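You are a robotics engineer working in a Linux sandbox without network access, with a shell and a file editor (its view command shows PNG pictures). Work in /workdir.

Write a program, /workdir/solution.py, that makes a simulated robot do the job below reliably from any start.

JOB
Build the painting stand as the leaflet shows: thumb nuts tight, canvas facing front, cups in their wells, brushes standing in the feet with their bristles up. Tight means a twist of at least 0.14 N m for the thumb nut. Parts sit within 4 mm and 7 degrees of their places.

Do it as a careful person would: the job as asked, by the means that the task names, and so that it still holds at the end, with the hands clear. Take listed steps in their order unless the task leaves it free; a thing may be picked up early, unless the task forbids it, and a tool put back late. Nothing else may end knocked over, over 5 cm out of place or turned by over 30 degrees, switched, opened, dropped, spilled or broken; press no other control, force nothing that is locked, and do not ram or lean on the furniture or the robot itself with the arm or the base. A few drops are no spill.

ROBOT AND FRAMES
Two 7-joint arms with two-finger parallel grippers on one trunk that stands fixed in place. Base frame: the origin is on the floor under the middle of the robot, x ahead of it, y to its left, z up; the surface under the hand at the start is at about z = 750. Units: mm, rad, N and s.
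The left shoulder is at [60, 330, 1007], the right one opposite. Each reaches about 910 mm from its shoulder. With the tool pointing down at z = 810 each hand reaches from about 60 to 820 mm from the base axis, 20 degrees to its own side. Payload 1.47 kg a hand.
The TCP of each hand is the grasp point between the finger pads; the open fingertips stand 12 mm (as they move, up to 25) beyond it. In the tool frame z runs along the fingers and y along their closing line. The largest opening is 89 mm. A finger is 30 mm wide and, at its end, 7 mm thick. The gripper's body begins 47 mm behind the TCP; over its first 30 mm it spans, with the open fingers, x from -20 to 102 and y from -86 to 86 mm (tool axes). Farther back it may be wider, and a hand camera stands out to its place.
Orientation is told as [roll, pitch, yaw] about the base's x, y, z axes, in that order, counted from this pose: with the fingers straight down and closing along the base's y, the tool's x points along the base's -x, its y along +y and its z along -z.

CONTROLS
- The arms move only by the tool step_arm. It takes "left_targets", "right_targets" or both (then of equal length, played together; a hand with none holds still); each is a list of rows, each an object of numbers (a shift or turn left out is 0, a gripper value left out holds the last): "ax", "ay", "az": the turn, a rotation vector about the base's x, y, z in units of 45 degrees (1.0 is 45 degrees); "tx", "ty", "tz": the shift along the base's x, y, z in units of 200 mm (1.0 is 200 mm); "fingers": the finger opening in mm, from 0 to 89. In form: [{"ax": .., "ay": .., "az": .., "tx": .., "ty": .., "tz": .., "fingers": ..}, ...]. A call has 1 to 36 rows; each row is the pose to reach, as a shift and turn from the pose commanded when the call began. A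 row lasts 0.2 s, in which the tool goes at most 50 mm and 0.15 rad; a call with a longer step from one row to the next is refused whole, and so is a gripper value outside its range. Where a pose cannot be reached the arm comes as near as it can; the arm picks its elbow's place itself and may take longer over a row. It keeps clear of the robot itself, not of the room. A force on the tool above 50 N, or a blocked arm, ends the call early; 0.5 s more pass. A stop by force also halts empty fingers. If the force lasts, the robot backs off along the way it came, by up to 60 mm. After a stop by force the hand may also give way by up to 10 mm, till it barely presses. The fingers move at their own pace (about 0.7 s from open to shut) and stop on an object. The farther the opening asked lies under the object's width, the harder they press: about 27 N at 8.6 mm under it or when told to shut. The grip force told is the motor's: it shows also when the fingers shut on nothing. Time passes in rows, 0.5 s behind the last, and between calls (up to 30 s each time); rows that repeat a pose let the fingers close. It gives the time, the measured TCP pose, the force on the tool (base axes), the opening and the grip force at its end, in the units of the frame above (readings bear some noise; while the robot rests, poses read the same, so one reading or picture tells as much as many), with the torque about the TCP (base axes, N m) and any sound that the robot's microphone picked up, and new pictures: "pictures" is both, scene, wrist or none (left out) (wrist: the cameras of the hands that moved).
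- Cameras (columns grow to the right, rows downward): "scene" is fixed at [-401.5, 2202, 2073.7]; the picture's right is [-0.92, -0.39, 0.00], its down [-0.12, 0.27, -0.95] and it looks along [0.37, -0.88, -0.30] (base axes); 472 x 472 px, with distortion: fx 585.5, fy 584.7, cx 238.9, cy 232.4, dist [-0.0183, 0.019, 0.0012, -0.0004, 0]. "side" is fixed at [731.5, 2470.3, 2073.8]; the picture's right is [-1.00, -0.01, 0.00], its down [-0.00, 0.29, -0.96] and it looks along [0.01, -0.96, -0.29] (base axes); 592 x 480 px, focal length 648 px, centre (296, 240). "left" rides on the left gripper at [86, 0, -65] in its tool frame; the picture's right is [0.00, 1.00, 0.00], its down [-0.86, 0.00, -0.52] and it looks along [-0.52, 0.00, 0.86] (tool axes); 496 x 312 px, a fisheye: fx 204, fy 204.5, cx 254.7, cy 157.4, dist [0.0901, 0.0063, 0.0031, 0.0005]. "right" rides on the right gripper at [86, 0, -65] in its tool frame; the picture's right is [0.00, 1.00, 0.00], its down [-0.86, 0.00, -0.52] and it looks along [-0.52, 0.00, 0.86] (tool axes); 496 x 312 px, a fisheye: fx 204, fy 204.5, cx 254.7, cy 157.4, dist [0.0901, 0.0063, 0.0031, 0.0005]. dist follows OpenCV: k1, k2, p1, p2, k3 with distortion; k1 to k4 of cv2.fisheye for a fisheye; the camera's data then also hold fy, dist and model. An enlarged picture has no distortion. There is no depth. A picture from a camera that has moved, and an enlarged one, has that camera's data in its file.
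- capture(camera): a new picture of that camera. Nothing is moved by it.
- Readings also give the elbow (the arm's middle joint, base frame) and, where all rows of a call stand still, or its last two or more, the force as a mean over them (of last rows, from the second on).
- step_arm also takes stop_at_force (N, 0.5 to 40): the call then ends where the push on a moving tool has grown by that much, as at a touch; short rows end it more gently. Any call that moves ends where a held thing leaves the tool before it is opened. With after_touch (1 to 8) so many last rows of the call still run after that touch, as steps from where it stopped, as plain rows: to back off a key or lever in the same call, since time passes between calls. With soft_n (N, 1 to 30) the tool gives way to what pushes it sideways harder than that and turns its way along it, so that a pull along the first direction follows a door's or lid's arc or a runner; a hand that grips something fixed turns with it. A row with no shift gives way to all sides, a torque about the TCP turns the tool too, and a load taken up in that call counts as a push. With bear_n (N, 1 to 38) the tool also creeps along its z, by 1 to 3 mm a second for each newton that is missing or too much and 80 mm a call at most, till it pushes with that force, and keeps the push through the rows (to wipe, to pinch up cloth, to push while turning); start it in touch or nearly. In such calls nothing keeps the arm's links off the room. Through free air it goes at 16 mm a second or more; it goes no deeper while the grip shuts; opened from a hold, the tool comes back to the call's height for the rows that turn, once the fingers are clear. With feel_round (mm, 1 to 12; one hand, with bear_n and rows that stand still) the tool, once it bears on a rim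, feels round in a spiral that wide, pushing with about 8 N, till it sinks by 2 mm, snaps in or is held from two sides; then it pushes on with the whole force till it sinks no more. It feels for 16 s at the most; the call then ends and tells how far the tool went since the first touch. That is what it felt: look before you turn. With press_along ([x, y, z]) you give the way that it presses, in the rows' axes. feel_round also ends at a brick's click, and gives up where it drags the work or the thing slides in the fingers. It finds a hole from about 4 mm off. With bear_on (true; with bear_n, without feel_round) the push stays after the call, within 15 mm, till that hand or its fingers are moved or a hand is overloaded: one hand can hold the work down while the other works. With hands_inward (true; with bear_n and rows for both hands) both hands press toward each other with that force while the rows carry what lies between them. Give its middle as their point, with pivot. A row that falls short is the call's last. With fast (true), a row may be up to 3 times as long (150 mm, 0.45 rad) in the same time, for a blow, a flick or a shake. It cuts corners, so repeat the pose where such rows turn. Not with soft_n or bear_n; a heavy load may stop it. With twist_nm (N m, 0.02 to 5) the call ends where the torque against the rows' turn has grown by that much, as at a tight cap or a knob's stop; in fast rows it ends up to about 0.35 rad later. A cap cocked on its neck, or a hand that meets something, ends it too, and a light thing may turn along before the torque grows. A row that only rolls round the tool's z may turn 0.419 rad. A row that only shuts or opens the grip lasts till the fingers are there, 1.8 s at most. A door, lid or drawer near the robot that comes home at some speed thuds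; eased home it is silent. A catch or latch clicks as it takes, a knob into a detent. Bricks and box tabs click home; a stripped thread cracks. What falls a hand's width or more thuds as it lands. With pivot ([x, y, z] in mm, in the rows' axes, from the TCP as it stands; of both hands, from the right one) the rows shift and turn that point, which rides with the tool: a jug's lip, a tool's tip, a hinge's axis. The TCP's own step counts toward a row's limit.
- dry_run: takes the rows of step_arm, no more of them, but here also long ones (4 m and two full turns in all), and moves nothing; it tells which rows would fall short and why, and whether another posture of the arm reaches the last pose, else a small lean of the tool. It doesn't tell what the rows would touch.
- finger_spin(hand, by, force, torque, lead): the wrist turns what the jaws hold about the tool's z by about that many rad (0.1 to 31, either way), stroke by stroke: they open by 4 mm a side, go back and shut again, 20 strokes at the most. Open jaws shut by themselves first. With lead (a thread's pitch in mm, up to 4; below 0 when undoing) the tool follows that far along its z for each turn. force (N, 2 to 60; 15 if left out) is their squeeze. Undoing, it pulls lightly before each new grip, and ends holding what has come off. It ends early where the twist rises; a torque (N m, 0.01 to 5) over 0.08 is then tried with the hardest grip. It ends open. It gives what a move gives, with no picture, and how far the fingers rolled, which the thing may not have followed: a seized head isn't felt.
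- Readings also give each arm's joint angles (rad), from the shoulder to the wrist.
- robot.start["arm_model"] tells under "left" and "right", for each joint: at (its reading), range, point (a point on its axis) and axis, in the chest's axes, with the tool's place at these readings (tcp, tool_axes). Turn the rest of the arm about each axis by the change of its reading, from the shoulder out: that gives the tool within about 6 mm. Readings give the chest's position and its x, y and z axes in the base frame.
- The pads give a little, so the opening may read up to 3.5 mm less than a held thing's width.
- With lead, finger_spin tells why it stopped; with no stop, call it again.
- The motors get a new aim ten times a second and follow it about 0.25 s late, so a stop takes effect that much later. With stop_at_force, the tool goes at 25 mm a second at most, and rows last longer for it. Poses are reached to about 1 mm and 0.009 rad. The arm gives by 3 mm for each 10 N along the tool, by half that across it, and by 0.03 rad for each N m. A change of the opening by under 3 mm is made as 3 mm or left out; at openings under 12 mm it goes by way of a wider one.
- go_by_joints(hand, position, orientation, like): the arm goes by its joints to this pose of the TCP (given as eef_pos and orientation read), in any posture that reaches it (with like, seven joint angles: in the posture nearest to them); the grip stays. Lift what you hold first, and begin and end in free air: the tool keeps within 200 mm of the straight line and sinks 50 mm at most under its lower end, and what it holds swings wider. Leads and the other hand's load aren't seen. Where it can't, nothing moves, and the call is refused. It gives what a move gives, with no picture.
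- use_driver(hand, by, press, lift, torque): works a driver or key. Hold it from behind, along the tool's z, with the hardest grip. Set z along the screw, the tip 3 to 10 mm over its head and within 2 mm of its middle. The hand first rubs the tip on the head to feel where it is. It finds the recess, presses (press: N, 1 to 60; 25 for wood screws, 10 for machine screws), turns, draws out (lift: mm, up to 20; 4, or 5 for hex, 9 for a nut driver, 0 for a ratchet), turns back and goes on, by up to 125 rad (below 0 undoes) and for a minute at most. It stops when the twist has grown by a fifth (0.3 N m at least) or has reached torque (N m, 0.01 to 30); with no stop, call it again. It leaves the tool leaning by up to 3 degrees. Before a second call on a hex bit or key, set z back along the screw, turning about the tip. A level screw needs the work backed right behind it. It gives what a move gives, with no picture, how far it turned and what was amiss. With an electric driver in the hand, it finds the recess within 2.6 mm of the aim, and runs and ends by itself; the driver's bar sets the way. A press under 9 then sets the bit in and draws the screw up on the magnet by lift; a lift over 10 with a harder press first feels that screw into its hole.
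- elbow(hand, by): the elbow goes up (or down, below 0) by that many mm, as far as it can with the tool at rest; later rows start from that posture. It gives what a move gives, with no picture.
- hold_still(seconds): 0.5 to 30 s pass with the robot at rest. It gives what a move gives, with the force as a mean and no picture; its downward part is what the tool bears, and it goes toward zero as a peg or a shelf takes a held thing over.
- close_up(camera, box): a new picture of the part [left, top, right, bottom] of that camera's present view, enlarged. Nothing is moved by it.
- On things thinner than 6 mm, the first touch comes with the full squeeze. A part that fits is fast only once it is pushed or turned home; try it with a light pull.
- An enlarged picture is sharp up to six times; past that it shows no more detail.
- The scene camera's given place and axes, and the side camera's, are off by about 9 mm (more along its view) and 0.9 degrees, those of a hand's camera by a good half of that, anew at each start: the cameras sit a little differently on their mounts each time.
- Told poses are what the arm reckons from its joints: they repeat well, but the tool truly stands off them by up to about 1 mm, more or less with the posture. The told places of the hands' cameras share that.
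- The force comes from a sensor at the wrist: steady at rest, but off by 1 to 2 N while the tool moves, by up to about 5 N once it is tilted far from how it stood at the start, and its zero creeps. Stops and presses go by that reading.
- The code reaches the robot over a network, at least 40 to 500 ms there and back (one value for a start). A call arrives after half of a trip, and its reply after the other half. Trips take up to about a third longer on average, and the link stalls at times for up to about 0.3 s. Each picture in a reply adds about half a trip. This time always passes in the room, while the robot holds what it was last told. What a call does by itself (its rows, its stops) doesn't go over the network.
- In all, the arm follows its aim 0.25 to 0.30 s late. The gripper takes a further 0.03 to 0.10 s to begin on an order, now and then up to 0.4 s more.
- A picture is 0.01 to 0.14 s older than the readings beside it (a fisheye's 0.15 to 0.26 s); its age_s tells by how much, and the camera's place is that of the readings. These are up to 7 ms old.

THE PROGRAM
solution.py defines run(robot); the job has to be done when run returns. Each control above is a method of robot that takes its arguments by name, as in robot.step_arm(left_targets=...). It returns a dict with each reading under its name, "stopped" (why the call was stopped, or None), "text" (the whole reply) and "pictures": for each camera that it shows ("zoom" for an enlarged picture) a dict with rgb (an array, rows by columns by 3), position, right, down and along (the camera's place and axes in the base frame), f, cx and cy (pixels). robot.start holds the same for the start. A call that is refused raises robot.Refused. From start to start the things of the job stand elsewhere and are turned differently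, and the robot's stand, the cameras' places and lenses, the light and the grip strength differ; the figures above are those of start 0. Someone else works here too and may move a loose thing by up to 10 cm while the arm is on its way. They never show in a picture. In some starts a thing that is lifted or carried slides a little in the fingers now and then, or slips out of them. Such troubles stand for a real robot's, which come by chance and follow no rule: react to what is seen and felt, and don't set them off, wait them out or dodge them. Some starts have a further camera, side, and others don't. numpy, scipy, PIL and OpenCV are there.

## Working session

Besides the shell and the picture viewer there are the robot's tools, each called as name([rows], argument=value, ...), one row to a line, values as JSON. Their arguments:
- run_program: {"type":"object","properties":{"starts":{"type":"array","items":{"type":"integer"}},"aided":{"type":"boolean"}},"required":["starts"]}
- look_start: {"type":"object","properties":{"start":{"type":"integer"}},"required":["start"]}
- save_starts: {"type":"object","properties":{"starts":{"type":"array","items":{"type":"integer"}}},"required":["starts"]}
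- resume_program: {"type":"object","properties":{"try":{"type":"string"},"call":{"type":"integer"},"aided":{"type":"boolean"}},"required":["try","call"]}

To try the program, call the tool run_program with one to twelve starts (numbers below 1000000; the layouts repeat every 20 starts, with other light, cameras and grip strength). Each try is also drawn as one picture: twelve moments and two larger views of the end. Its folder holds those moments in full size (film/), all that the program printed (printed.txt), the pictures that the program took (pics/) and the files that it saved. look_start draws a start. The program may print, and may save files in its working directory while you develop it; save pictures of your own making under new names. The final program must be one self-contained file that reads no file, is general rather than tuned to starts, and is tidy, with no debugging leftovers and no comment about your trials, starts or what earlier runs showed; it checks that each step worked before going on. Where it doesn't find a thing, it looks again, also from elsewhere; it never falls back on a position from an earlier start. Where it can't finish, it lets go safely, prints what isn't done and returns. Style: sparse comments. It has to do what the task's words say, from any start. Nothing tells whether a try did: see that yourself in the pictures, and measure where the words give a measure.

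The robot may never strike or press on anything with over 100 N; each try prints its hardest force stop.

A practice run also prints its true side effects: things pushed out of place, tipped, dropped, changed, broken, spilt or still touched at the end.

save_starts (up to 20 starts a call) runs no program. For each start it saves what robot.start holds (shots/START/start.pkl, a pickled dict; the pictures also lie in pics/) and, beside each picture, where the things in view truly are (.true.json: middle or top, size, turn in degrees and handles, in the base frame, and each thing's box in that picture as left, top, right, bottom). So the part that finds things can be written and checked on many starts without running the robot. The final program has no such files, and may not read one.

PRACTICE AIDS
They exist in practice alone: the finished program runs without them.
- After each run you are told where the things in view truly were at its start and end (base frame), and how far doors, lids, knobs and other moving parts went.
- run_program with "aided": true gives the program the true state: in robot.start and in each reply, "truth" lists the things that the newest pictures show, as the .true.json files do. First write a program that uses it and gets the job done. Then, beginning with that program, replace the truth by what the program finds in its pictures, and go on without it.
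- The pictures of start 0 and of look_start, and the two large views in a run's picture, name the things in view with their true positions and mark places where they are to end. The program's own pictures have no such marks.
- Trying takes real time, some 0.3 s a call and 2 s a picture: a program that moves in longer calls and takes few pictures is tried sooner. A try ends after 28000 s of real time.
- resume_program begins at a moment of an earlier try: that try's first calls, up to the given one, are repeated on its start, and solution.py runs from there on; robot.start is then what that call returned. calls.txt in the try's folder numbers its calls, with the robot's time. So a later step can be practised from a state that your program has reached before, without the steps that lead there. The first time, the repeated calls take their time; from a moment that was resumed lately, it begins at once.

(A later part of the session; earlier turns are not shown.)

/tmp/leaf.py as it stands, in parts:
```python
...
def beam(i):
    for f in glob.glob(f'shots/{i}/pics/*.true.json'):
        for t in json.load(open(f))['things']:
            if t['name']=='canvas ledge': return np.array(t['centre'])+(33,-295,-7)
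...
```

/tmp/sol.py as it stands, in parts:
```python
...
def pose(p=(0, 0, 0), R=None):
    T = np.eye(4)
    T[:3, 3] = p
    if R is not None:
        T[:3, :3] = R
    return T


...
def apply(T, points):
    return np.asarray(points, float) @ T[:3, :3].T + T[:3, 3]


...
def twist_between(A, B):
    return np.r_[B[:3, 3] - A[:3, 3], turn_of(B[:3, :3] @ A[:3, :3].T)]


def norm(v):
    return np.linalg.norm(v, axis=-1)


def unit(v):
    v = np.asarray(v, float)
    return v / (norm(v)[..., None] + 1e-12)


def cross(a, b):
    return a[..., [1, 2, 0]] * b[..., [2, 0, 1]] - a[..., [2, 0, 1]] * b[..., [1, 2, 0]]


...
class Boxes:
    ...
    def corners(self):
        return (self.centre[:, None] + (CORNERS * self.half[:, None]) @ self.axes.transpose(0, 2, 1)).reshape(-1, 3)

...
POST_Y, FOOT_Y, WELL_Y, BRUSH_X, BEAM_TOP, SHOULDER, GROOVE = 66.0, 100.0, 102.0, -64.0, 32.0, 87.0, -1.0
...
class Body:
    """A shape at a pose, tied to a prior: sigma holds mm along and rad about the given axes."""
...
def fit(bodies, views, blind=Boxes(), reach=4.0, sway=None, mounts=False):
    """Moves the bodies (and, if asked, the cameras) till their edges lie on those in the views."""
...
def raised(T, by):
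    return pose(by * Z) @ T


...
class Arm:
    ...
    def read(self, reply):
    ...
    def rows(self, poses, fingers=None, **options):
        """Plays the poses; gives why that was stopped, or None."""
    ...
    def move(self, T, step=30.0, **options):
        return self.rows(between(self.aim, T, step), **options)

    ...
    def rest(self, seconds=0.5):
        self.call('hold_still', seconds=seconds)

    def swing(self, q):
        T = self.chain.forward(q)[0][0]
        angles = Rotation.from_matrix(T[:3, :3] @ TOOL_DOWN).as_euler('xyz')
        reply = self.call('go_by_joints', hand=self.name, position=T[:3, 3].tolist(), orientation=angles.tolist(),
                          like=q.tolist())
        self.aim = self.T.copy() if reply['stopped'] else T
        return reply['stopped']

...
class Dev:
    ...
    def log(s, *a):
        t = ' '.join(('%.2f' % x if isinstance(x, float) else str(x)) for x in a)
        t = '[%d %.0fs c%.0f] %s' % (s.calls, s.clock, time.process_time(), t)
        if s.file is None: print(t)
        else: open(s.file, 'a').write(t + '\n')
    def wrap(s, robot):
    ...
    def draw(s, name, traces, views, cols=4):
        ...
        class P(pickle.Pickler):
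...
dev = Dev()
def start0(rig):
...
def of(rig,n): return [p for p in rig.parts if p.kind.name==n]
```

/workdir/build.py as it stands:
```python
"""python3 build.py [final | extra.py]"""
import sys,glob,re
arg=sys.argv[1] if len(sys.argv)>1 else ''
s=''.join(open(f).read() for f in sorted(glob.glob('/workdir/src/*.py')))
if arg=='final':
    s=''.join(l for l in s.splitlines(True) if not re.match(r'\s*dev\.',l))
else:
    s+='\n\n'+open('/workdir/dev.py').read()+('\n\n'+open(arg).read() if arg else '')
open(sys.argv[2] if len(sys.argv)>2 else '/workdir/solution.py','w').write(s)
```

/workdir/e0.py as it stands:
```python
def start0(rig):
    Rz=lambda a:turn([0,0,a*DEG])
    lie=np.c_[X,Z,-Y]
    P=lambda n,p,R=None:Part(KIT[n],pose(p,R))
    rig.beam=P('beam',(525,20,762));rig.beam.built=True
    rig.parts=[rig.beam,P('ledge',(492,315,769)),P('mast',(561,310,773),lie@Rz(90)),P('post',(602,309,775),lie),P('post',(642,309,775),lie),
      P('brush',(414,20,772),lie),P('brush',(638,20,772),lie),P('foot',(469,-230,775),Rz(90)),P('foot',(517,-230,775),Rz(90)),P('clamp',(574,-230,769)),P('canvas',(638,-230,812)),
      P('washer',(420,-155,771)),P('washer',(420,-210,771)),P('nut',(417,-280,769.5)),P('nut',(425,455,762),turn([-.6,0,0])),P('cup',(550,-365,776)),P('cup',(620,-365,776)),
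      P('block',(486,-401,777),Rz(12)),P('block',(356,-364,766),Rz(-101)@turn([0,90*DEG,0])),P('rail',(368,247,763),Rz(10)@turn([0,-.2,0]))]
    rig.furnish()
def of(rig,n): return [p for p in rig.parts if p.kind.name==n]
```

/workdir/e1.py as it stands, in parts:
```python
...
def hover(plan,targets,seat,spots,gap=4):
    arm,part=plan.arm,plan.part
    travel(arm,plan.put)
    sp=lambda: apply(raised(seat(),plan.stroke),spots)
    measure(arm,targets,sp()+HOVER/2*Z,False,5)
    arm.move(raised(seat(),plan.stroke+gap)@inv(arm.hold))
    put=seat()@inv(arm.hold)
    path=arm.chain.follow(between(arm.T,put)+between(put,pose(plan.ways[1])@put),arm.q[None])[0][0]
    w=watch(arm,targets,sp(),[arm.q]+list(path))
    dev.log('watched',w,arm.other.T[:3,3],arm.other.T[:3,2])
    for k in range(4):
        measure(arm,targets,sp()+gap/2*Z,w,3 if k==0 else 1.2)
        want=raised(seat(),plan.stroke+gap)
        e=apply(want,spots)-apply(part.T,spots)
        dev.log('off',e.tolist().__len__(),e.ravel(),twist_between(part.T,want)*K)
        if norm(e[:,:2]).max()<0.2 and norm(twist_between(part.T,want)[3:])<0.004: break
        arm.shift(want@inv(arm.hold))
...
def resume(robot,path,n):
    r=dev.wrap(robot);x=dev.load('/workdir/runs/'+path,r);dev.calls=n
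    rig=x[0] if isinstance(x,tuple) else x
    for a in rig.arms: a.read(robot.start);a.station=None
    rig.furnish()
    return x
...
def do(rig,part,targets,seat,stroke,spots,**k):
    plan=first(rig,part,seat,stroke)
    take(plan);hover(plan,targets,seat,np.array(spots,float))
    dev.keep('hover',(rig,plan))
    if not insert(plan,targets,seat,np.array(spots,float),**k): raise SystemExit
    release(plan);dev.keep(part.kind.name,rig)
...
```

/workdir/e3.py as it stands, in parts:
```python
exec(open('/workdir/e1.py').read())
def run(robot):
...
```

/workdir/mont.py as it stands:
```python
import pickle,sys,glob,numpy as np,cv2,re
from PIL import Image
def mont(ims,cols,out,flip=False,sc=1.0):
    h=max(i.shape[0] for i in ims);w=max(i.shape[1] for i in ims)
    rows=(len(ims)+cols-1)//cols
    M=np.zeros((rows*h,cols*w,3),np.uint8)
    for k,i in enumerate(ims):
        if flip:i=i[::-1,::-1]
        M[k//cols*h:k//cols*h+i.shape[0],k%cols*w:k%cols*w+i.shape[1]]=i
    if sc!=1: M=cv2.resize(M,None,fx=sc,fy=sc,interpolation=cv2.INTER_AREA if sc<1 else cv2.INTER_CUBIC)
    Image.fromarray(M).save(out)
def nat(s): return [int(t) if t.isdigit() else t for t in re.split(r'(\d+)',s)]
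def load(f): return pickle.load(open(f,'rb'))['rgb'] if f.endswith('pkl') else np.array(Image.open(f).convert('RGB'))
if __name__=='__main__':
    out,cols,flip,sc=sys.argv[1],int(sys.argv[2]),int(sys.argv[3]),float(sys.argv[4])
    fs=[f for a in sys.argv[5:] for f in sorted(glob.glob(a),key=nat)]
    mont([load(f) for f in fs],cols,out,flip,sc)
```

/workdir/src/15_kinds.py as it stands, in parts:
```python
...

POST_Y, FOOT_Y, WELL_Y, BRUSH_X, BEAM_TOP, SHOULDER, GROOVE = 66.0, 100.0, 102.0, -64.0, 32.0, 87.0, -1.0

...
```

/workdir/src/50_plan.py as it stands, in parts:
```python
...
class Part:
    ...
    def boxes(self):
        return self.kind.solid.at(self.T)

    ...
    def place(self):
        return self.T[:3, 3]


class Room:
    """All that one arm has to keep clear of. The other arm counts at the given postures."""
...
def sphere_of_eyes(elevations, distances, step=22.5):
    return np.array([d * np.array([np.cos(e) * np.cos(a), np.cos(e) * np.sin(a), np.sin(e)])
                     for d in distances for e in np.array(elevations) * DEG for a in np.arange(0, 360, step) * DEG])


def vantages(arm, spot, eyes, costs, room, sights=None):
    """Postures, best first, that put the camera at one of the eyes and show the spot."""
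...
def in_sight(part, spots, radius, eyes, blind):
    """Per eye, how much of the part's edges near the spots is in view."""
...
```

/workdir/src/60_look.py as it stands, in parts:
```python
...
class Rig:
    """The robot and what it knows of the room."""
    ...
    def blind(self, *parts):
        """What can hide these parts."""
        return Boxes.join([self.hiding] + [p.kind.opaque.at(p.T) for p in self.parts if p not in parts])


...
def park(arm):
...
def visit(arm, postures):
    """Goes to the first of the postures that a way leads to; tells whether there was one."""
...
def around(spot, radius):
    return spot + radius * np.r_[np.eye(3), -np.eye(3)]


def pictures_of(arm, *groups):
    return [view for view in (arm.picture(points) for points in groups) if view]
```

resume_program(try="007_start0", call=90)

```text
start 0: the program ran to its end; ended at 342 s after 154 calls; force stops 0; side effects: none; picture: runs/010_start0/film.png
truly, at the start (base frame, mm): upright post middle [642.0, 309.0, 775.0], turned -99.0 degrees; canvas ledge middle [492.0, 315.0, 769.0], turned -90.0 degrees; canvas clamp middle [574.0, -230.0, 769.0], turned -90.0 degrees; head rail middle [368.0, 247.0, 763.0], turned 100.0 degrees; oil dipper cup middle [620.0, -365.0, 776.0], turned -90.0 degrees; middle mast middle [561.0, 310.0, 773.0], turned 0.0 degrees; cross foot middle [517.0, -230.0, 775.0], turned 0.0 degrees; height block middle [486.0, -401.0, 777.0], turned 12.0 degrees; short detail brush middle [638.0, 20.0, 772.0], turned 180.0 degrees; thick washer middle [420.0, -155.0, 771.0], turned -90.0 degrees; cross foot middle [469.0, -230.0, 775.0], turned 0.0 degrees; upright post middle [602.0, 309.0, 775.0], turned -99.0 degrees; height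 block middle [356.0, -364.0, 766.0], turned -101.0 degrees; thick washer middle [420.0, -210.0, 771.0], turned -90.0 degrees; small landscape canvas middle [638.0, -230.0, 812.0], turned -90.0 degrees; oil dipper cup middle [550.0, -365.0, 776.0], turned -90.0 degrees
truly, at the end (base frame, mm): upright post middle [525.0, -46.0, 879.0], turned 0.0 degrees; canvas ledge middle [492.0, 315.0, 769.0], turned -90.0 degrees; canvas clamp middle [574.0, -230.0, 769.0], turned -90.0 degrees; head rail middle [368.0, 247.0, 763.0], turned 100.0 degrees; oil dipper cup middle [620.0, -365.0, 776.0], turned -90.0 degrees; middle mast middle [561.0, 310.0, 773.0], turned 0.0 degrees; cross foot middle [525.0, 120.0, 775.0], turned -90.0 degrees; height block middle [486.0, -401.0, 777.0], turned 12.0 degrees; short detail brush middle [638.0, 20.0, 772.0], turned 180.0 degrees; thick washer middle [420.0, -155.0, 771.0], turned -90.0 degrees; cross foot middle [525.0, -80.0, 775.0], turned -90.0 degrees; upright post middle [525.0, 86.0, 879.0], turned -91.0 degrees; height block middle [356.0, -364.0, 766.0], turned -101.0 degrees; thick washer middle [420.0, -210.0, 771.0], turned -90.0 degrees; small landscape canvas middle [638.0, -230.0, 812.0], turned -90.0 degrees; oil dipper cup middle [550.0, -365.0, 776.0], turned -90.0 degrees
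```

```bash
cd /workdir/runs/010_start0 && grep -v -e measure -e ' down ' -e gripped -e lifted -e released log.txt | cut -c1-170; ls k*; cd /workdir; python3 mont.py v/a.png 2 0 1 'runs/010_start0/p0*.png'
```

```text
[90 0s c2] plan foot right cost 3.37 base 1.71 touch [-52.25   0.     2.25] w 18.00 pick z [ 0.  0. -1.] put z [ 0. -0. -1.] x [ 1. -0.  0.] q [ 0.58  0.18 -0.48  2.26  0
[97 140s c2] take foot [-0.55 -0.12  0.51  2.17  1.28  2.06] 0.98
[109 163s c3] watched True [525.5 241.6 868.2] [-0.01 -0.69 -0.72]
[115 163s c3] off 2 [-0.52 -0.24 -0.02 -0.52 -0.3   0.04] [-0.5  -0.35  0.01  6.12  1.35  1.29]
[122 169s c3] off 2 [-0.41 -0.28  0.47 -0.41 -0.35  0.32] [-0.45 -0.3   0.4  -1.06 -3.18  1.35]
[129 175s c3] off 2 [-0.4  -0.21  0.49 -0.4  -0.27  0.34] [-0.44 -0.27  0.41  2.32 -3.21  1.26]
[136 181s c4] off 2 [-0.41 -0.25  0.5  -0.41 -0.3   0.33] [-0.45 -0.28  0.41  0.91 -3.44  1.04]
[139 191s c4] descent stopped in row 4 left -0.05 [0. 0. 1.] [-0.06  0.01  0.  ]
[143 194s c4] after [ -0.32 100.17  13.06 -24.84  -2.59   1.6 ] 0.98 [525.21  19.35 761.8 ]
[143 194s c5] plan post left cost 2.86 base 1.51 touch [  0.     1.18 -38.2 ] w 12.00 pick z [-0.    0.5  -0.87] put z [ 0.   -0.87 -0.5 ] x [ 0.    0.5  -0.87] q [ 0.55 
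[150 206s c5] take post [ 0.06 -1.24  1.39  5.27  0.47 -2.63] 0.98
[161 230s c6] watched True [440.4  51.  894.8] [ 0.45  0.18 -0.88]
[165 230s c6] off 1 [ 0.53 -1.2  -0.15] [-0.01 -0.24 -0.15 -8.69 -4.89 -1.94]
[170 235s c6] off 1 [ 0.31 -0.77 -0.2 ] [ 0.1  -0.36 -0.2  -3.66 -1.85 -3.29]
[175 239s c6] off 1 [ 0.22 -0.79 -0.16] [ 0.06 -0.28 -0.16 -4.61 -1.42 -4.16]
[180 243s c6] off 1 [ 0.   -0.16 -0.21] [ 0.34 -0.63 -0.21  4.21  3.    1.4 ]
[183 252s c6] descent stopped in row 4 left 0.36 [0.2 0.2 1.4] [-0.09  0.   -0.02]
[187 255s c6] after [  1.09  65.75 118.27   3.42   7.74   1.15] 0.95 [525.03  19.41 762.13]
[187 255s c7] plan post left cost 2.91 base 1.51 touch [ -1.18   0.   -38.2 ] w 12.00 pick z [ 0.    0.5  -0.87] put z [ 0.87 -0.   -0.5 ] x [-0.5   0.   -0.87] q [ 0.51 
[193 269s c7] take post [-0.11 -1.34  1.32  5.07  0.4  -2.37] 0.98
[204 293s c8] watched True [ 525.1 -138.   894.3] [ 0.    0.48 -0.88]
[208 293s c8] off 1 [ 0.96 -0.55  0.76] [ -0.29  -0.79   0.76   2.15 -11.23   0.32]
[213 298s c8] off 1 [0.13 0.09 0.15] [-0.46  0.38  0.15 -2.62 -5.3  -1.06]
[218 302s c9] off 1 [-0.76  0.47 -0.27] [-0.    0.05 -0.26  3.71  6.87  0.7 ]
[223 306s c9] off 1 [ 0.52 -0.87  0.17] [-0.11 -0.56  0.17 -2.81 -5.69  0.01]
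[226 314s c9] descent stopped in row 2 left 24.53 [ 0.4 -0.1 -0.1] [ 0.02 -0.1   0.06]
[230 314s c9] stuck [0.37 0.12 0.  ] [ -1.17   0.23   0.    -1.01 -13.8   -1.39]
[233 322s c9] descent None left -0.53 [-0.6  0.8  3.4] [ 0.05 -0.09  0.06]
[237 325s c9] after [  0.49 -65.87 114.9    2.66   3.42   4.43] 0.82 [525.33  19.06 762.44]
k0137_hover.pkl
k0143_foot.pkl
k0181_hover.pkl
k0187_post.pkl
k0224_hover.pkl
k0237_post.pkl
k0241_peek.pkl
k0244_peek.pkl
k0244_posts.pkl
```

View /workdir/v/a.png

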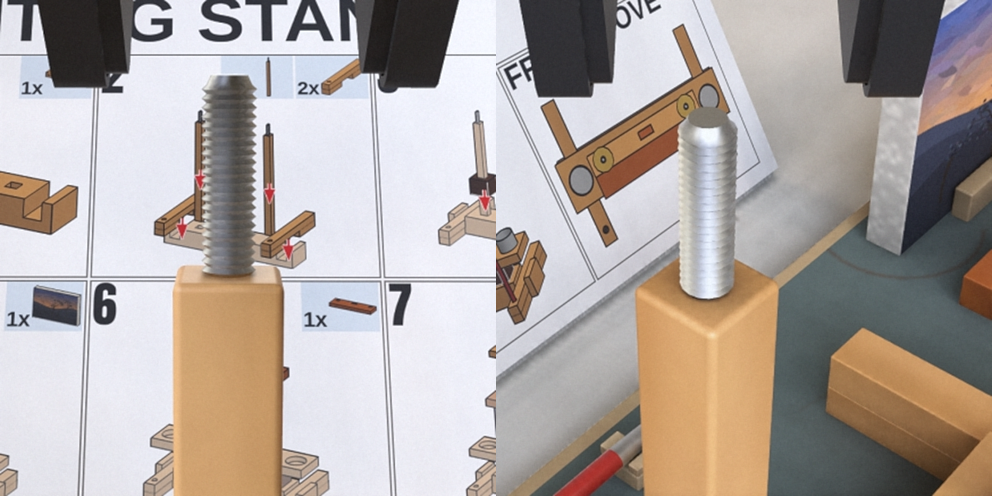

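```bash
cd /workdir && sed -i 's/32.0, 87.0, -1.0/32.0, 89.0, -1.0/' src/15_kinds.py && cat > e4.py <<'E'
exec(open('/workdir/e1.py').read())
def run(robot):
    rig=Rig(dev.wrap(robot));start0(rig)
    arm=rig.arms[0]
    q=np.array([0.46,0.2,-0.4,2.15,1.35,1.22,0.77])
    arm.swing(q)
    A=arm.T.copy()
    def rep(tag,T): dev.log(tag,twist_between(T,arm.T)*K,(arm.q*1000).astype(int))
    arm.move(raised(A,30));A=arm.aim.copy()
    for k in range(5):
        arm.rows([raised(A,10),raised(A,10),raised(A,5),A]);rep('same',A)
    for k in range(10):
        T=pose((0.15*k,0,0))@A
        arm.rows([raised(T,10),raised(T,10),raised(T,5),T]);rep('x%d'%k,T)
    for k in range(10):
        T=raised(A,-1.0*k)
        arm.rows([T]);rep('z%d'%k,T)
    for k in range(4):
        arm.rows([T]);rep('still',T)
    for k in range(12):
        T2=pose((0,0.25*k,0))@T
        arm.rows([T2]);rep('y%d'%k,T2)
    for k in range(4):
        arm.rows([raised(A,10)]);arm.rows([A],stop_at_force=5);rep('slow',A);arm.rest();rep(' rest',A)
    for k in range(4):
        arm.rows([raised(A,10),raised(A,10),raised(A,5),A,A,A,A,A,A]);rep('long',A)
E
python3 build.py e4.py
```

```text
(no output)
```

run_program(starts=[0])

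```text
start 0: the program ran to its end; ended at 95 s after 59 calls; force stops 0; side effects: none; picture: runs/011_start0/film.png
truly, at the start (base frame, mm): upright post middle [642.0, 309.0, 775.0], turned -99.0 degrees; canvas ledge middle [492.0, 315.0, 769.0], turned -90.0 degrees; canvas clamp middle [574.0, -230.0, 769.0], turned -90.0 degrees; head rail middle [368.0, 247.0, 763.0], turned 100.0 degrees; oil dipper cup middle [620.0, -365.0, 776.0], turned -90.0 degrees; middle mast middle [561.0, 310.0, 773.0], turned 0.0 degrees; cross foot middle [517.0, -230.0, 775.0], turned 0.0 degrees; height block middle [486.0, -401.0, 777.0], turned 12.0 degrees; short detail brush middle [638.0, 20.0, 772.0], turned 180.0 degrees; thick washer middle [420.0, -155.0, 771.0], turned -90.0 degrees; cross foot middle [469.0, -230.0, 775.0], turned 0.0 degrees; upright post middle [602.0, 309.0, 775.0], turned -99.0 degrees; height block middle [356.0, -364.0, 766.0], turned -101.0 degrees; thick washer middle [420.0, -210.0, 771.0], turned -90.0 degrees; small landscape canvas middle [638.0, -230.0, 812.0], turned -90.0 degrees; oil dipper cup middle [550.0, -365.0, 776.0], turned -90.0 degrees
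truly, at the end (base frame, mm): upright post middle [642.0, 309.0, 775.0], turned -99.0 degrees; canvas ledge middle [492.0, 315.0, 769.0], turned -90.0 degrees; canvas clamp middle [574.0, -230.0, 769.0], turned -90.0 degrees; head rail middle [368.0, 247.0, 763.0], turned 100.0 degrees; oil dipper cup middle [620.0, -365.0, 776.0], turned -90.0 degrees; middle mast middle [561.0, 310.0, 773.0], turned 0.0 degrees; cross foot middle [517.0, -230.0, 775.0], turned 0.0 degrees; height block middle [486.0, -401.0, 777.0], turned 12.0 degrees; short detail brush middle [638.0, 20.0, 772.0], turned 180.0 degrees; thick washer middle [420.0, -155.0, 771.0], turned -90.0 degrees; cross foot middle [469.0, -230.0, 775.0], turned 0.0 degrees; upright post middle [602.0, 309.0, 775.0], turned -99.0 degrees; height block middle [356.0, -364.0, 766.0], turned -101.0 degrees; thick washer middle [420.0, -210.0, 771.0], turned -90.0 degrees; small landscape canvas middle [638.0, -230.0, 812.0], turned -90.0 degrees; oil dipper cup middle [550.0, -365.0, 776.0], turned -90.0 degrees
```

```bash
cd /workdir/runs/011_start0 && cut -d']' -f2- log.txt
```

```text
 same [-0.2  -0.5   0.4  -0.35 -1.84  0.54] [ 485  145 -422 2133 1309 1225  841]
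 same [-0.3  -0.3   0.3  -0.18 -0.92 -1.23] [ 482  145 -421 2133 1307 1225  841]
 same [-0.4  -0.2   0.1  -0.18 -0.92 -1.23] [ 480  145 -417 2133 1307 1225  841]
 same [-0.6  -0.1  -0.1  -0.18 -0.92 -1.23] [ 476  145 -415 2135 1307 1225  841]
 same [-0.4   0.    0.4  -0.18 -0.92 -1.23] [ 475  143 -412 2135 1306 1225  843]
 x0 [-0.1   0.2   0.3  -0.35 -1.84  0.54] [ 471  145 -410 2135 1306 1225  841]
 x1 [ 0.05  0.    0.   -0.18 -0.92 -1.23] [ 469  145 -407 2133 1307 1225  841]
 x2 [ 0.    0.1   0.2  -0.18 -0.92 -1.23] [ 466  145 -405 2133 1306 1223  841]
 x3 [-0.15  0.1   0.4  -0.18 -0.92 -1.23] [ 463  145 -401 2133 1306 1223  843]
 x4 [-0.3  -0.1  -0.3  -0.18 -0.92 -1.23] [ 461  147 -398 2131 1306 1223  841]
 x5 [-0.15  0.2  -0.5  -0.18 -0.92 -1.23] [ 457  147 -396 2131 1306 1223  841]
 x6 [-0.4   0.3   0.6  -0.18 -0.92 -1.23] [ 456  145 -393 2131 1304 1223  843]
 x7 [-0.45  0.3   0.6  -0.35 -1.84  0.54] [ 452  145 -391 2131 1304 1223  843]
 x8 [ 0.    0.3  -0.2  -0.09 -0.46 -2.12] [ 449  148 -387 2128 1306 1223  843]
 x9 [-0.15  0.4   0.1  -0.09 -0.46 -2.12] [ 447  148 -386 2128 1304 1223  843]
 z0 [-0.6  -0.3   0.3  -0.09 -0.46 -2.12] [ 449  141 -384 2135 1304 1220  843]
 z1 [-0.7  -0.2   0.3  -0.09 -0.46 -2.12] [ 449  143 -384 2136 1306 1220  841]
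 z2 [-0.6  -0.1   0.3  -0.09 -0.46 -2.12] [ 449  145 -384 2136 1306 1220  838]
 z3 [-0.6  -0.1   0.2  -0.09 -0.46 -2.12] [ 447  147 -384 2136 1307 1220  836]
 z4 [-0.5  -0.2   0.2  -0.17 -0.92  0.77] [ 447  148 -382 2138 1309 1218  833]
 z5 [-0.7  -0.2   0.3  -0.17 -0.92  0.77] [ 447  150 -382 2138 1311 1218  831]
 z6 [-0.8  -0.2   0.1  -0.17 -0.92  0.77] [ 447  152 -382 2138 1312 1218  829]
 z7 [-0.6  -0.3   0.1  -0.17 -0.92  0.77] [ 447  155 -382 2140 1312 1218  826]
 z8 [-0.6  -0.1   0.1  -0.18 -0.92 -1.23] [ 447  157 -382 2140 1314 1218  824]
 z9 [-0.8  -0.3   0.1  -0.18 -0.92 -1.23] [ 445  159 -382 2140 1316 1218  820]
 still [-0.8  -0.3   0.2  -0.18 -0.92 -1.23] [ 445  159 -382 2140 1316 1218  820]
 still [-0.8  -0.3   0.2  -0.18 -0.92 -1.23] [ 445  159 -382 2140 1316 1218  820]
 still [-0.8  -0.3   0.2  -0.18 -0.92 -1.23] [ 445  159 -382 2140 1316 1218  820]
 still [-0.8  -0.3   0.2  -0.18 -0.92 -1.23] [ 445  159 -382 2140 1316 1218  820]
 y0 [-0.8  -0.3   0.2  -0.18 -0.92 -1.23] [ 445  159 -382 2140 1316 1218  820]
 y1 [-0.8  -0.55  0.2  -0.18 -0.92 -1.23] [ 445  159 -382 2140 1316 1218  820]
 y2 [-0.8  -0.8   0.2  -0.18 -0.92 -1.23] [ 445  159 -382 2140 1316 1218  820]
 y3 [ 0.    0.35  0.   -0.18 -0.92 -1.23] [ 443  159 -382 2138 1314 1220  820]
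 y4 [-0.1  -0.1   0.1  -0.18 -0.92 -1.23] [ 443  159 -382 2138 1314 1220  820]
 y5 [-0.1  -0.35  0.   -0.18 -0.92 -1.23] [ 443  159 -382 2138 1314 1220  820]
 y6 [-0.1  -0.6   0.1  -0.18 -0.92 -1.23] [ 443  159 -382 2138 1314 1220  820]
 y7 [-0.1  -0.85  0.1  -0.18 -0.92 -1.23] [ 443  159 -382 2138 1314 1220  820]
 y8 [-0.6  -0.1   0.1  -0.18 -0.92 -1.23] [ 442  159 -384 2140 1312 1222  819]
 y9 [-0.7  -0.35  0.   -0.18 -0.92 -1.23] [ 442  159 -384 2140 1312 1222  819]
 y10 [-0.7  -0.7   0.1  -0.18 -0.92 -1.23] [ 443  159 -384 2140 1312 1222  819]
 y11 [-0.7  -0.95  0.   -0.18 -0.92 -1.23] [ 443  159 -384 2140 1312 1222  819]
 slow [-0.2  -0.7   0.6  -0.18 -0.92 -1.23] [ 443  141 -379 2133 1304 1220  845]
  rest [-0.3  -0.7  -0.4  -0.18 -0.92 -1.23] [ 443  143 -377 2135 1304 1218  841]
 slow [-0.4  -0.8   0.2  -0.18 -0.92 -1.23] [ 442  141 -375 2135 1304 1218  843]
  rest [-0.5  -0.8   0.3  -0.18 -0.92 -1.23] [ 442  141 -375 2135 1304 1218  843]
 slow [-0.3  -0.6   0.3  -0.18 -0.92 -1.23] [ 438  141 -372 2135 1304 1218  843]
  rest [-0.5  -0.6   0.3  -0.18 -0.92 -1.23] [ 438  141 -374 2135 1304 1218  843]
 slow [-0.2  -0.5   0.1  -0.26 -1.38 -0.35] [ 435  143 -370 2135 1304 1218  841]
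  rest [-0.2  -0.5   0.1  -0.18 -0.92 -1.23] [ 436  143 -370 2135 1304 1218  843]
 long [-0.2  -0.4   0.1  -0.18 -0.92 -1.23] [ 433  143 -367 2135 1302 1218  843]
 long [-0.4  -0.2   0.   -0.18 -0.92 -1.23] [ 429  141 -365 2135 1302 1218  843]
 long [-0.2  -0.7   0.5  -0.18 -0.92 -1.23] [ 428  141 -361 2133 1302 1216  845]
 long [-0.3  -0.8   0.2  -0.18 -0.92 -1.23] [ 426  141 -360 2135 1302 1216  843]
```

```bash
cd /workdir
cat >> e1.py <<'E'
def inspect(arm,part):
    rig=arm.rig;park(arm.other);views=[];room=Room(arm);spot=part.place.copy();ways=[]
    far=150+norm(part.kind.high)*.6
    for k in range(2):
        eyes=spot+sphere_of_eyes((40,60,80),(far,))
        seen=in_sight(part,spot[None],999,eyes,rig.blind(part))
        cost=-2*np.log((seen+1)/(seen.max()+1))+sum(3*np.maximum(unit(eyes-spot)@w-.5,0) for w in ways)
        if visit(arm,vantages(arm,spot,eyes,cost,room,part.boxes.corners())):
            views+=pictures_of(arm,np.r_[part.boxes.corners(),around(spot,25)]);ways.append(unit(views[-1].station.T[:3,3]-spot))
    b=Body(part.kind,part.T);tr=fit([b],views,rig.blind(part),8);dev.draw('inspect',tr,views)
    dev.log('inspect',twist_between(part.T,b.T)*K,b.score);part.T=b.T
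def on_posts(rig,offset):
    def seat():
        tops=np.array([apply(p.T,89*Z) for p in of(rig,'post')]);y=unit((tops[0]-tops[1])*(1,1,0))
        T=pose(tops.mean(0),np.c_[cross(y,Z),y,Z])@pose(offset)
        T[2,3]=rig.beam.T[2,3]+offset[2];return T
    return seat
E
sed -i 's/for k in range(4):/for k in range(3):/; s/max()<0.2 and norm(twist_between(part.T,want)\[3:\])<0.004/max()<0.35 and norm(twist_between(part.T,want)[3:])<0.007/' e1.py
cat > e3.py <<'E'
exec(open('/workdir/e1.py').read())
def run(robot):
    rig=resume(robot,'010_start0/k0244_posts.pkl',244)
    B=rig.beam;P=of(rig,'post')
    for p,s in zip(P,(1,-1)): p.T=B.T@pose((0,s*66,117))
    for k in range(2):
        inspect(rig.arms[1],of(rig,'block')[k])
        def seat():
            T=pose(apply(P[k].T,89*Z),B.T[:3,:3]);T[2,3]=B.T[2,3]+47;return T
        do(rig,of(rig,'block')[k],[P[k]],seat,196,[(0,0,-15)],force=8)
    do(rig,of(rig,'ledge')[0],P,on_posts(rig,(-5.5,0,69)),166,[(5.5,66,-7),(5.5,-66,-7)],force=6)
E
python3 build.py e3.py
```

```text
(no output)
```

resume_program(try="010_start0", call=244)

```text
start 0: the program ran to its end; ended at 550 s after 126 calls; force stops 0; side effects: none; picture: runs/012_start0/film.png
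truly, at the start (base frame, mm): upright post middle [642.0, 309.0, 775.0], turned -99.0 degrees; canvas ledge middle [492.0, 315.0, 769.0], turned -90.0 degrees; canvas clamp middle [574.0, -230.0, 769.0], turned -90.0 degrees; head rail middle [368.0, 247.0, 763.0], turned 100.0 degrees; oil dipper cup middle [620.0, -365.0, 776.0], turned -90.0 degrees; middle mast middle [561.0, 310.0, 773.0], turned 0.0 degrees; cross foot middle [517.0, -230.0, 775.0], turned 0.0 degrees; height block middle [486.0, -401.0, 777.0], turned 12.0 degrees; short detail brush middle [638.0, 20.0, 772.0], turned 180.0 degrees; thick washer middle [420.0, -155.0, 771.0], turned -90.0 degrees; cross foot middle [469.0, -230.0, 775.0], turned 0.0 degrees; upright post middle [602.0, 309.0, 775.0], turned -99.0 degrees; height block middle [356.0, -364.0, 766.0], turned -101.0 degrees; thick washer middle [420.0, -210.0, 771.0], turned -90.0 degrees; small landscape canvas middle [638.0, -230.0, 812.0], turned -90.0 degrees; oil dipper cup middle [550.0, -365.0, 776.0], turned -90.0 degrees
truly, at the end (base frame, mm): upright post middle [642.0, 310.0, 775.0], turned 161.0 degrees; canvas ledge middle [519.0, 19.0, 832.0], turned -91.0 degrees; canvas clamp middle [574.0, -230.0, 769.0], turned -90.0 degrees; head rail middle [368.0, 247.0, 762.0], turned 100.0 degrees; oil dipper cup middle [620.0, -365.0, 776.0], turned -90.0 degrees; middle mast middle [561.0, 310.0, 773.0], turned 0.0 degrees; cross foot middle [525.0, 120.0, 775.0], turned -90.0 degrees; height block middle [525.0, 85.0, 809.0], turned -90.0 degrees; short detail brush middle [638.0, 20.0, 772.0], turned 180.0 degrees; thick washer middle [420.0, -155.0, 771.0], turned -90.0 degrees; cross foot middle [525.0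, -80.0, 775.0], turned -90.0 degrees; upright post middle [524.0, 84.0, 879.0], turned -90.0 degrees; height block middle [529.0, -53.0, 810.0], turned -76.0 degrees; thick washer middle [420.0, -210.0, 771.0], turned -90.0 degrees; small landscape canvas middle [638.0, -230.0, 812.0], turned -90.0 degrees; oil dipper cup middle [550.0, -365.0, 776.0], turned -90.0 degrees
```

```bash
cd /workdir/runs/012_start0 && grep -v -e measure -e ' down ' -e released log.txt | cut -c1-170; ls k* d*
```

```text
[249 352s c1] inspect [-0.58 -0.78 -0.61  9.29  2.08 -4.86] 0.82
[249 352s c3] plan block right cost 1.82 base 0.80 touch [-4.09  0.    4.67] w 32.00 pick z [-0.13  0.6  -0.79] put z [ 0.62  0.   -0.79] x [-0.79  0.   -0.62] q [-0.11  
[254 360s c3] take block [ -0.43   0.68  -0.23 -12.27  -4.22   4.8 ] 0.63
[257 368s c3] gripped 31.90 [-0.6  0.1  0.7] [-0.05 -0.06 -0.04]
[258 370s c3] lifted 31.90 [-0.3  0.1  0. ] [-0.04 -0.06 -0.04]
[264 381s c4] watched True [ 524.9  200.9 1063.7] [-0.   -0.69 -0.72]
[268 381s c4] off 1 [ 1.29 -0.45 -0.06] [ 1.4  -0.46 -0.06  0.77  7.28 -1.  ]
[273 386s c4] off 1 [-0.12 -0.06  0.04] [-0.15 -0.13  0.04  4.5  -2.02 -0.52]
[275 400s c4] descent None left -1.54 [-0.5 -0.3  1.8] [-0.01  0.   -0.03]
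[279 402s c4] after [ 0.8  65.89 46.98 -9.21 11.46 10.68] 0.87 [525.78  19.9  761.33]
[286 417s c5] inspect [ -1.16  -0.94  -1.77 -21.09 -19.78 -15.65] 0.24
[286 417s c6] plan block left cost 2.36 base 0.90 touch [-6.42  0.    4.63] w 32.00 pick z [-0.11 -0.61 -0.78] put z [ 0.8  0.  -0.6] x [-0.6  0.  -0.8] q [ 0.66  0.84  0
[293 429s c6] take block [ 3.36  0.09 -0.03  0.77  0.32 13.74] 0.37
[296 438s c6] gripped 30.40 [-0.1 -0.2 -0.3] [-0.02 -0.02  0.  ]
[297 440s c6] lifted 30.40 [ 0.3 -0.1  0.4] [ 0.04  0.   -0.03]
[303 451s c7] watched True [ 523.  -165.7 1063.4] [-0.    0.69 -0.72]
[307 451s c7] off 1 [ 0.77 -1.52  0.75] [  0.52  -1.53   0.74   0.98 -16.29  -0.18]
[312 455s c7] off 1 [0.11 0.45 0.11] [ 0.08  0.53  0.11 -5.76 -2.17 -1.8 ]
[317 460s c7] off 1 [-0.13  0.13 -0.06] [ 0.01  0.08 -0.06  3.77  8.96 -3.22]
[320 474s c7] descent None left 0.56 [-1.   1.6  4.6] [ 0.11 -0.09  0.05]
[324 478s c7] after [ -1.6  -70.97  48.35   0.33  11.53   5.68] 0.28 [524.29  19.14 762.84]
[324 478s c8] plan ledge left cost 3.37 base 2.39 touch [-23.75  -9.7    3.5 ] w 7.50 pick z [ 0. -0. -1.] put z [-0. -0. -1.] x [-0.02 -1.    0.  ] q [ 0.53  0.01 -0.47 
[331 493s c9] take ledge [-0.41 -0.75  0.36 -0.56  1.36 -2.43] 0.97
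[334 500s c9] gripped 7.20 [-2.1 -1.2  3.7] [ 0.01  0.03 -0.03]
[335 502s c9] lifted 7.20 [ 0.2 -0.7 -1.1] [ 0.09  0.03 -0.01]
[343 517s c10] watched True [ 603.6  -96.4 1061.7] [-0.3   0.71 -0.63]
[349 517s c10] off 2 [-0.51  1.85 -0.72  0.03  1.83 -0.68] [-0.22  1.82 -0.69 -0.24  3.04  4.03]
[356 523s c11] off 2 [-0.79 -0.26 -0.37 -0.12 -0.28 -0.37] [-0.44 -0.3  -0.36  0.05  1.61  5.06]
[363 529s c11] off 2 [-0.27 -0.46  0.18 -0.66 -0.45  0.11] [-0.47 -0.44  0.14  0.55 -0.49 -2.94]
[366 545s c11] descent stopped in row 1 left 0.86 [-0.3  0.3  1.4] [0.06 0.01 0.01]
[370 548s c11] after [ -5.84  -0.88  69.98 -10.78  11.52  -9.02] 0.90 [525.39  19.48 762.27]
d0249_inspect.jpg
d0254_take.jpg
d0262_measure.jpg
d0268_measure.jpg
d0273_measure.jpg
d0279_after.jpg
d0286_inspect.jpg
d0293_take.jpg
d0301_measure.jpg
d0307_measure.jpg
d0312_measure.jpg
d0317_measure.jpg
d0324_after.jpg
d0331_take.jpg
d0340_measure.jpg
d0349_measure.jpg
d0356_measure.jpg
d0363_measure.jpg
d0370_after.jpg
k0273_hover.pkl
k0279_block.pkl
k0318_hover.pkl
k0324_block.pkl
k0364_hover.pkl
k0370_ledge.pkl
```

```bash
cd /workdir && head -3 runs/012_start0/calls.txt; wc -l runs/012_start0/calls.txt runs/010_start0/calls.txt; sed -n '186,200p' runs/010_start0/calls.txt;  sed -n '186,200p' runs/012_start0/calls.txt; python3 mont.py v/a.png 2 0 0.75 runs/012_start0/d0317_measure.jpg runs/012_start0/d0273_measure.jpg
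```

```text
1 2.1 s go_by_joints
2 4.4 s go_by_joints
3 4.9 s close_up
  370 runs/012_start0/calls.txt
  244 runs/010_start0/calls.txt
  614 total
186 255.9 s close_up
187 256.7 s close_up
188 260.8 s go_by_joints
189 263.0 s go_by_joints
190 265.9 s go_by_joints
191 268.6 s step_arm
192 269.1 s close_up
193 269.9 s close_up
194 271.6 s step_arm
195 274.4 s step_arm
196 275.9 s step_arm
197 277.5 s step_arm
198 281.9 s go_by_joints
199 284.1 s go_by_joints
200 284.6 s close_up
186 255.9 s close_up
187 256.7 s close_up
188 260.8 s go_by_joints
189 263.0 s go_by_joints
190 265.9 s go_by_joints
191 268.6 s step_arm
192 269.1 s close_up
193 269.9 s close_up
194 271.6 s step_arm
195 274.4 s step_arm
196 275.9 s step_arm
197 277.6 s step_arm
198 281.9 s go_by_joints
199 284.0 s go_by_joints
200 284.4 s close_up
```

View /workdir/v/a.png

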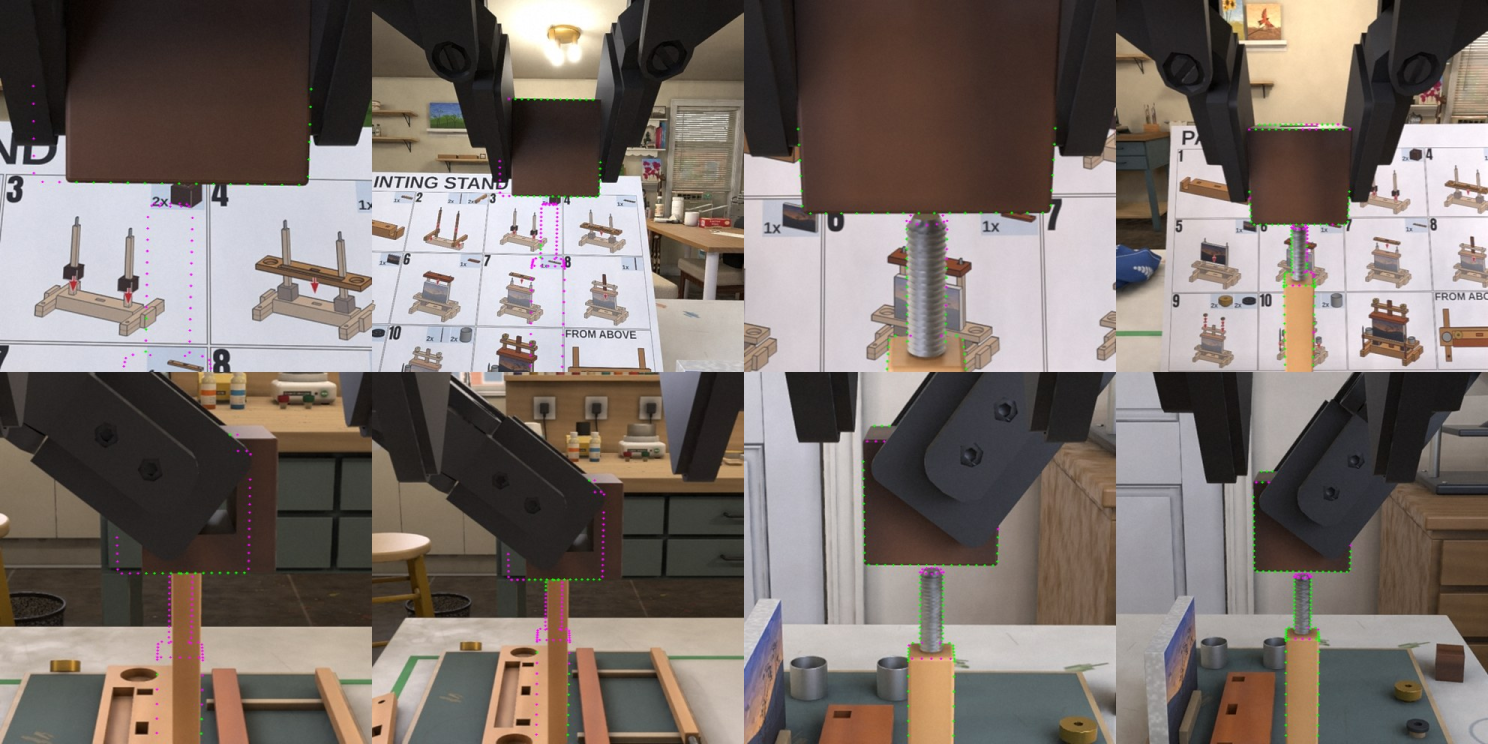

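```bash
cd /workdir && ls runs/012_start0/film runs/012_start0/pics | head -40; cat runs/012_start0/printed.txt; grep -A3 -e '\[19[3-8] ' runs/010_start0/log.txt | head -8 | cut -c1-200; sed -n '196,245p' runs/012_start0/calls.txt | awk '{printf "%s:%s ",$1,$2}'; echo;  sed -n '196,245p' runs/010_start0/calls.txt | awk '{printf "%s:%s ",$1,$2}'
```

```text
runs/012_start0/film:
00_127s.png
01_141s.png
02_167s.png
03_185s.png
04_219s.png
05_243s.png
06_287s.png
07_319s.png
08_378s.png
09_423s.png
10_500s.png
11_550s.png

runs/012_start0/pics:
285_zoom.json
285_zoom.png
288_zoom.json
288_zoom.png
290_zoom.json
290_zoom.png
295_zoom.json
295_zoom.png
296_zoom.json
296_zoom.png
303_zoom.json
303_zoom.png
304_zoom.json
304_zoom.png
308_zoom.json
308_zoom.png
309_zoom.json
309_zoom.png
310_zoom.json
310_zoom.png
311_zoom.json
311_zoom.png
313_zoom.json
313_zoom.png
314_zoom.json
[193 269s c7] take post [-0.11 -1.34  1.32  5.07  0.4  -2.37] 0.98
[195 274s c7] down None [-0.37  0.63 -0.26 -0.    0.    0.  ] [ 0.8 -0.9 -0.4] 21.70
[196 276s c7] gripped 12.00 [ 0.8 -0.7 -0.3] [0.12 0.09 0.07]
[197 278s c7] lifted 12.00 [ 0.6 -0.9 -0.7] [0.13 0.08 0.06]
[201 284s c8] measure [[0.71, -0.84, -1.31, -5.98, -9.66, 0.54, 0.93], [0.26, 0.36, 0.17, 3.17, 0.98, 1.33, 0.7]] [-0.  0.  0. -0. -0.  0.]
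[204 293s c8] watched True [ 525.1 -138.   894.3] [ 0.    0.48 -0.88]
[208 293s c8] measure [[-0.12, 0.34, 0.11, -0.4, 5.39, -1.66, 0.65], [-0.03, -0.03, 0.57, 0.73, -3.38, 1.18, 0.84]] [ 0.48  0.04  0.11  5.96 -2.19  0.63]
196:275.9 197:277.6 198:281.9 199:284.0 200:284.4 201:285.2 202:286.7 203:290.2 204:293.2 205:293.7 206:294.4 207:295.2 208:295.9 209:297.6 210:298.1 211:298.8 212:299.6 213:300.4 214:302.0 215:302.5 216:303.3 217:304.0 218:304.7 219:306.3 220:306.8 221:307.5 222:308.3 223:309.0 224:310.5 225:312.0 226:314.4 227:314.9 228:315.7 229:316.5 230:317.2 231:318.8 232:320.3 233:322.5 234:323.9 235:325.3 236:325.9 237:326.6 238:329.2 239:331.4 240:333.9 241:334.3 242:338.6 243:342.1 244:342.6 245:345.0 
196:275.9 197:277.5 198:281.9 199:284.1 200:284.6 201:285.3 202:286.8 203:290.3 204:293.4 205:293.9 206:294.6 207:295.4 208:296.1 209:297.7 210:298.2 211:298.9 212:299.7 213:300.5 214:302.1 215:302.7 216:303.4 217:304.2 218:304.9 219:306.4 220:307.0 221:307.7 222:308.4 223:309.1 224:310.7 225:312.2 226:313.9 227:314.5 228:315.2 229:316.0 230:316.8 231:318.4 232:319.9 233:322.1 234:323.5 235:324.9 236:325.4 237:326.1 238:328.8 239:330.9 240:332.5 241:333.0 242:337.2 243:340.7 244:341.1 
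```

```bash
cd /workdir && python3 mont.py v/a.png 3 0 1.0 'runs/012_start0/film/0[5-7]*.png'; ls runs/010_start0/film
```

```text
00_127s.png
01_141s.png
02_149s.png
03_167s.png
04_185s.png
05_206s.png
06_219s.png
07_243s.png
08_272s.png
09_302s.png
10_318s.png
11_342s.png
```

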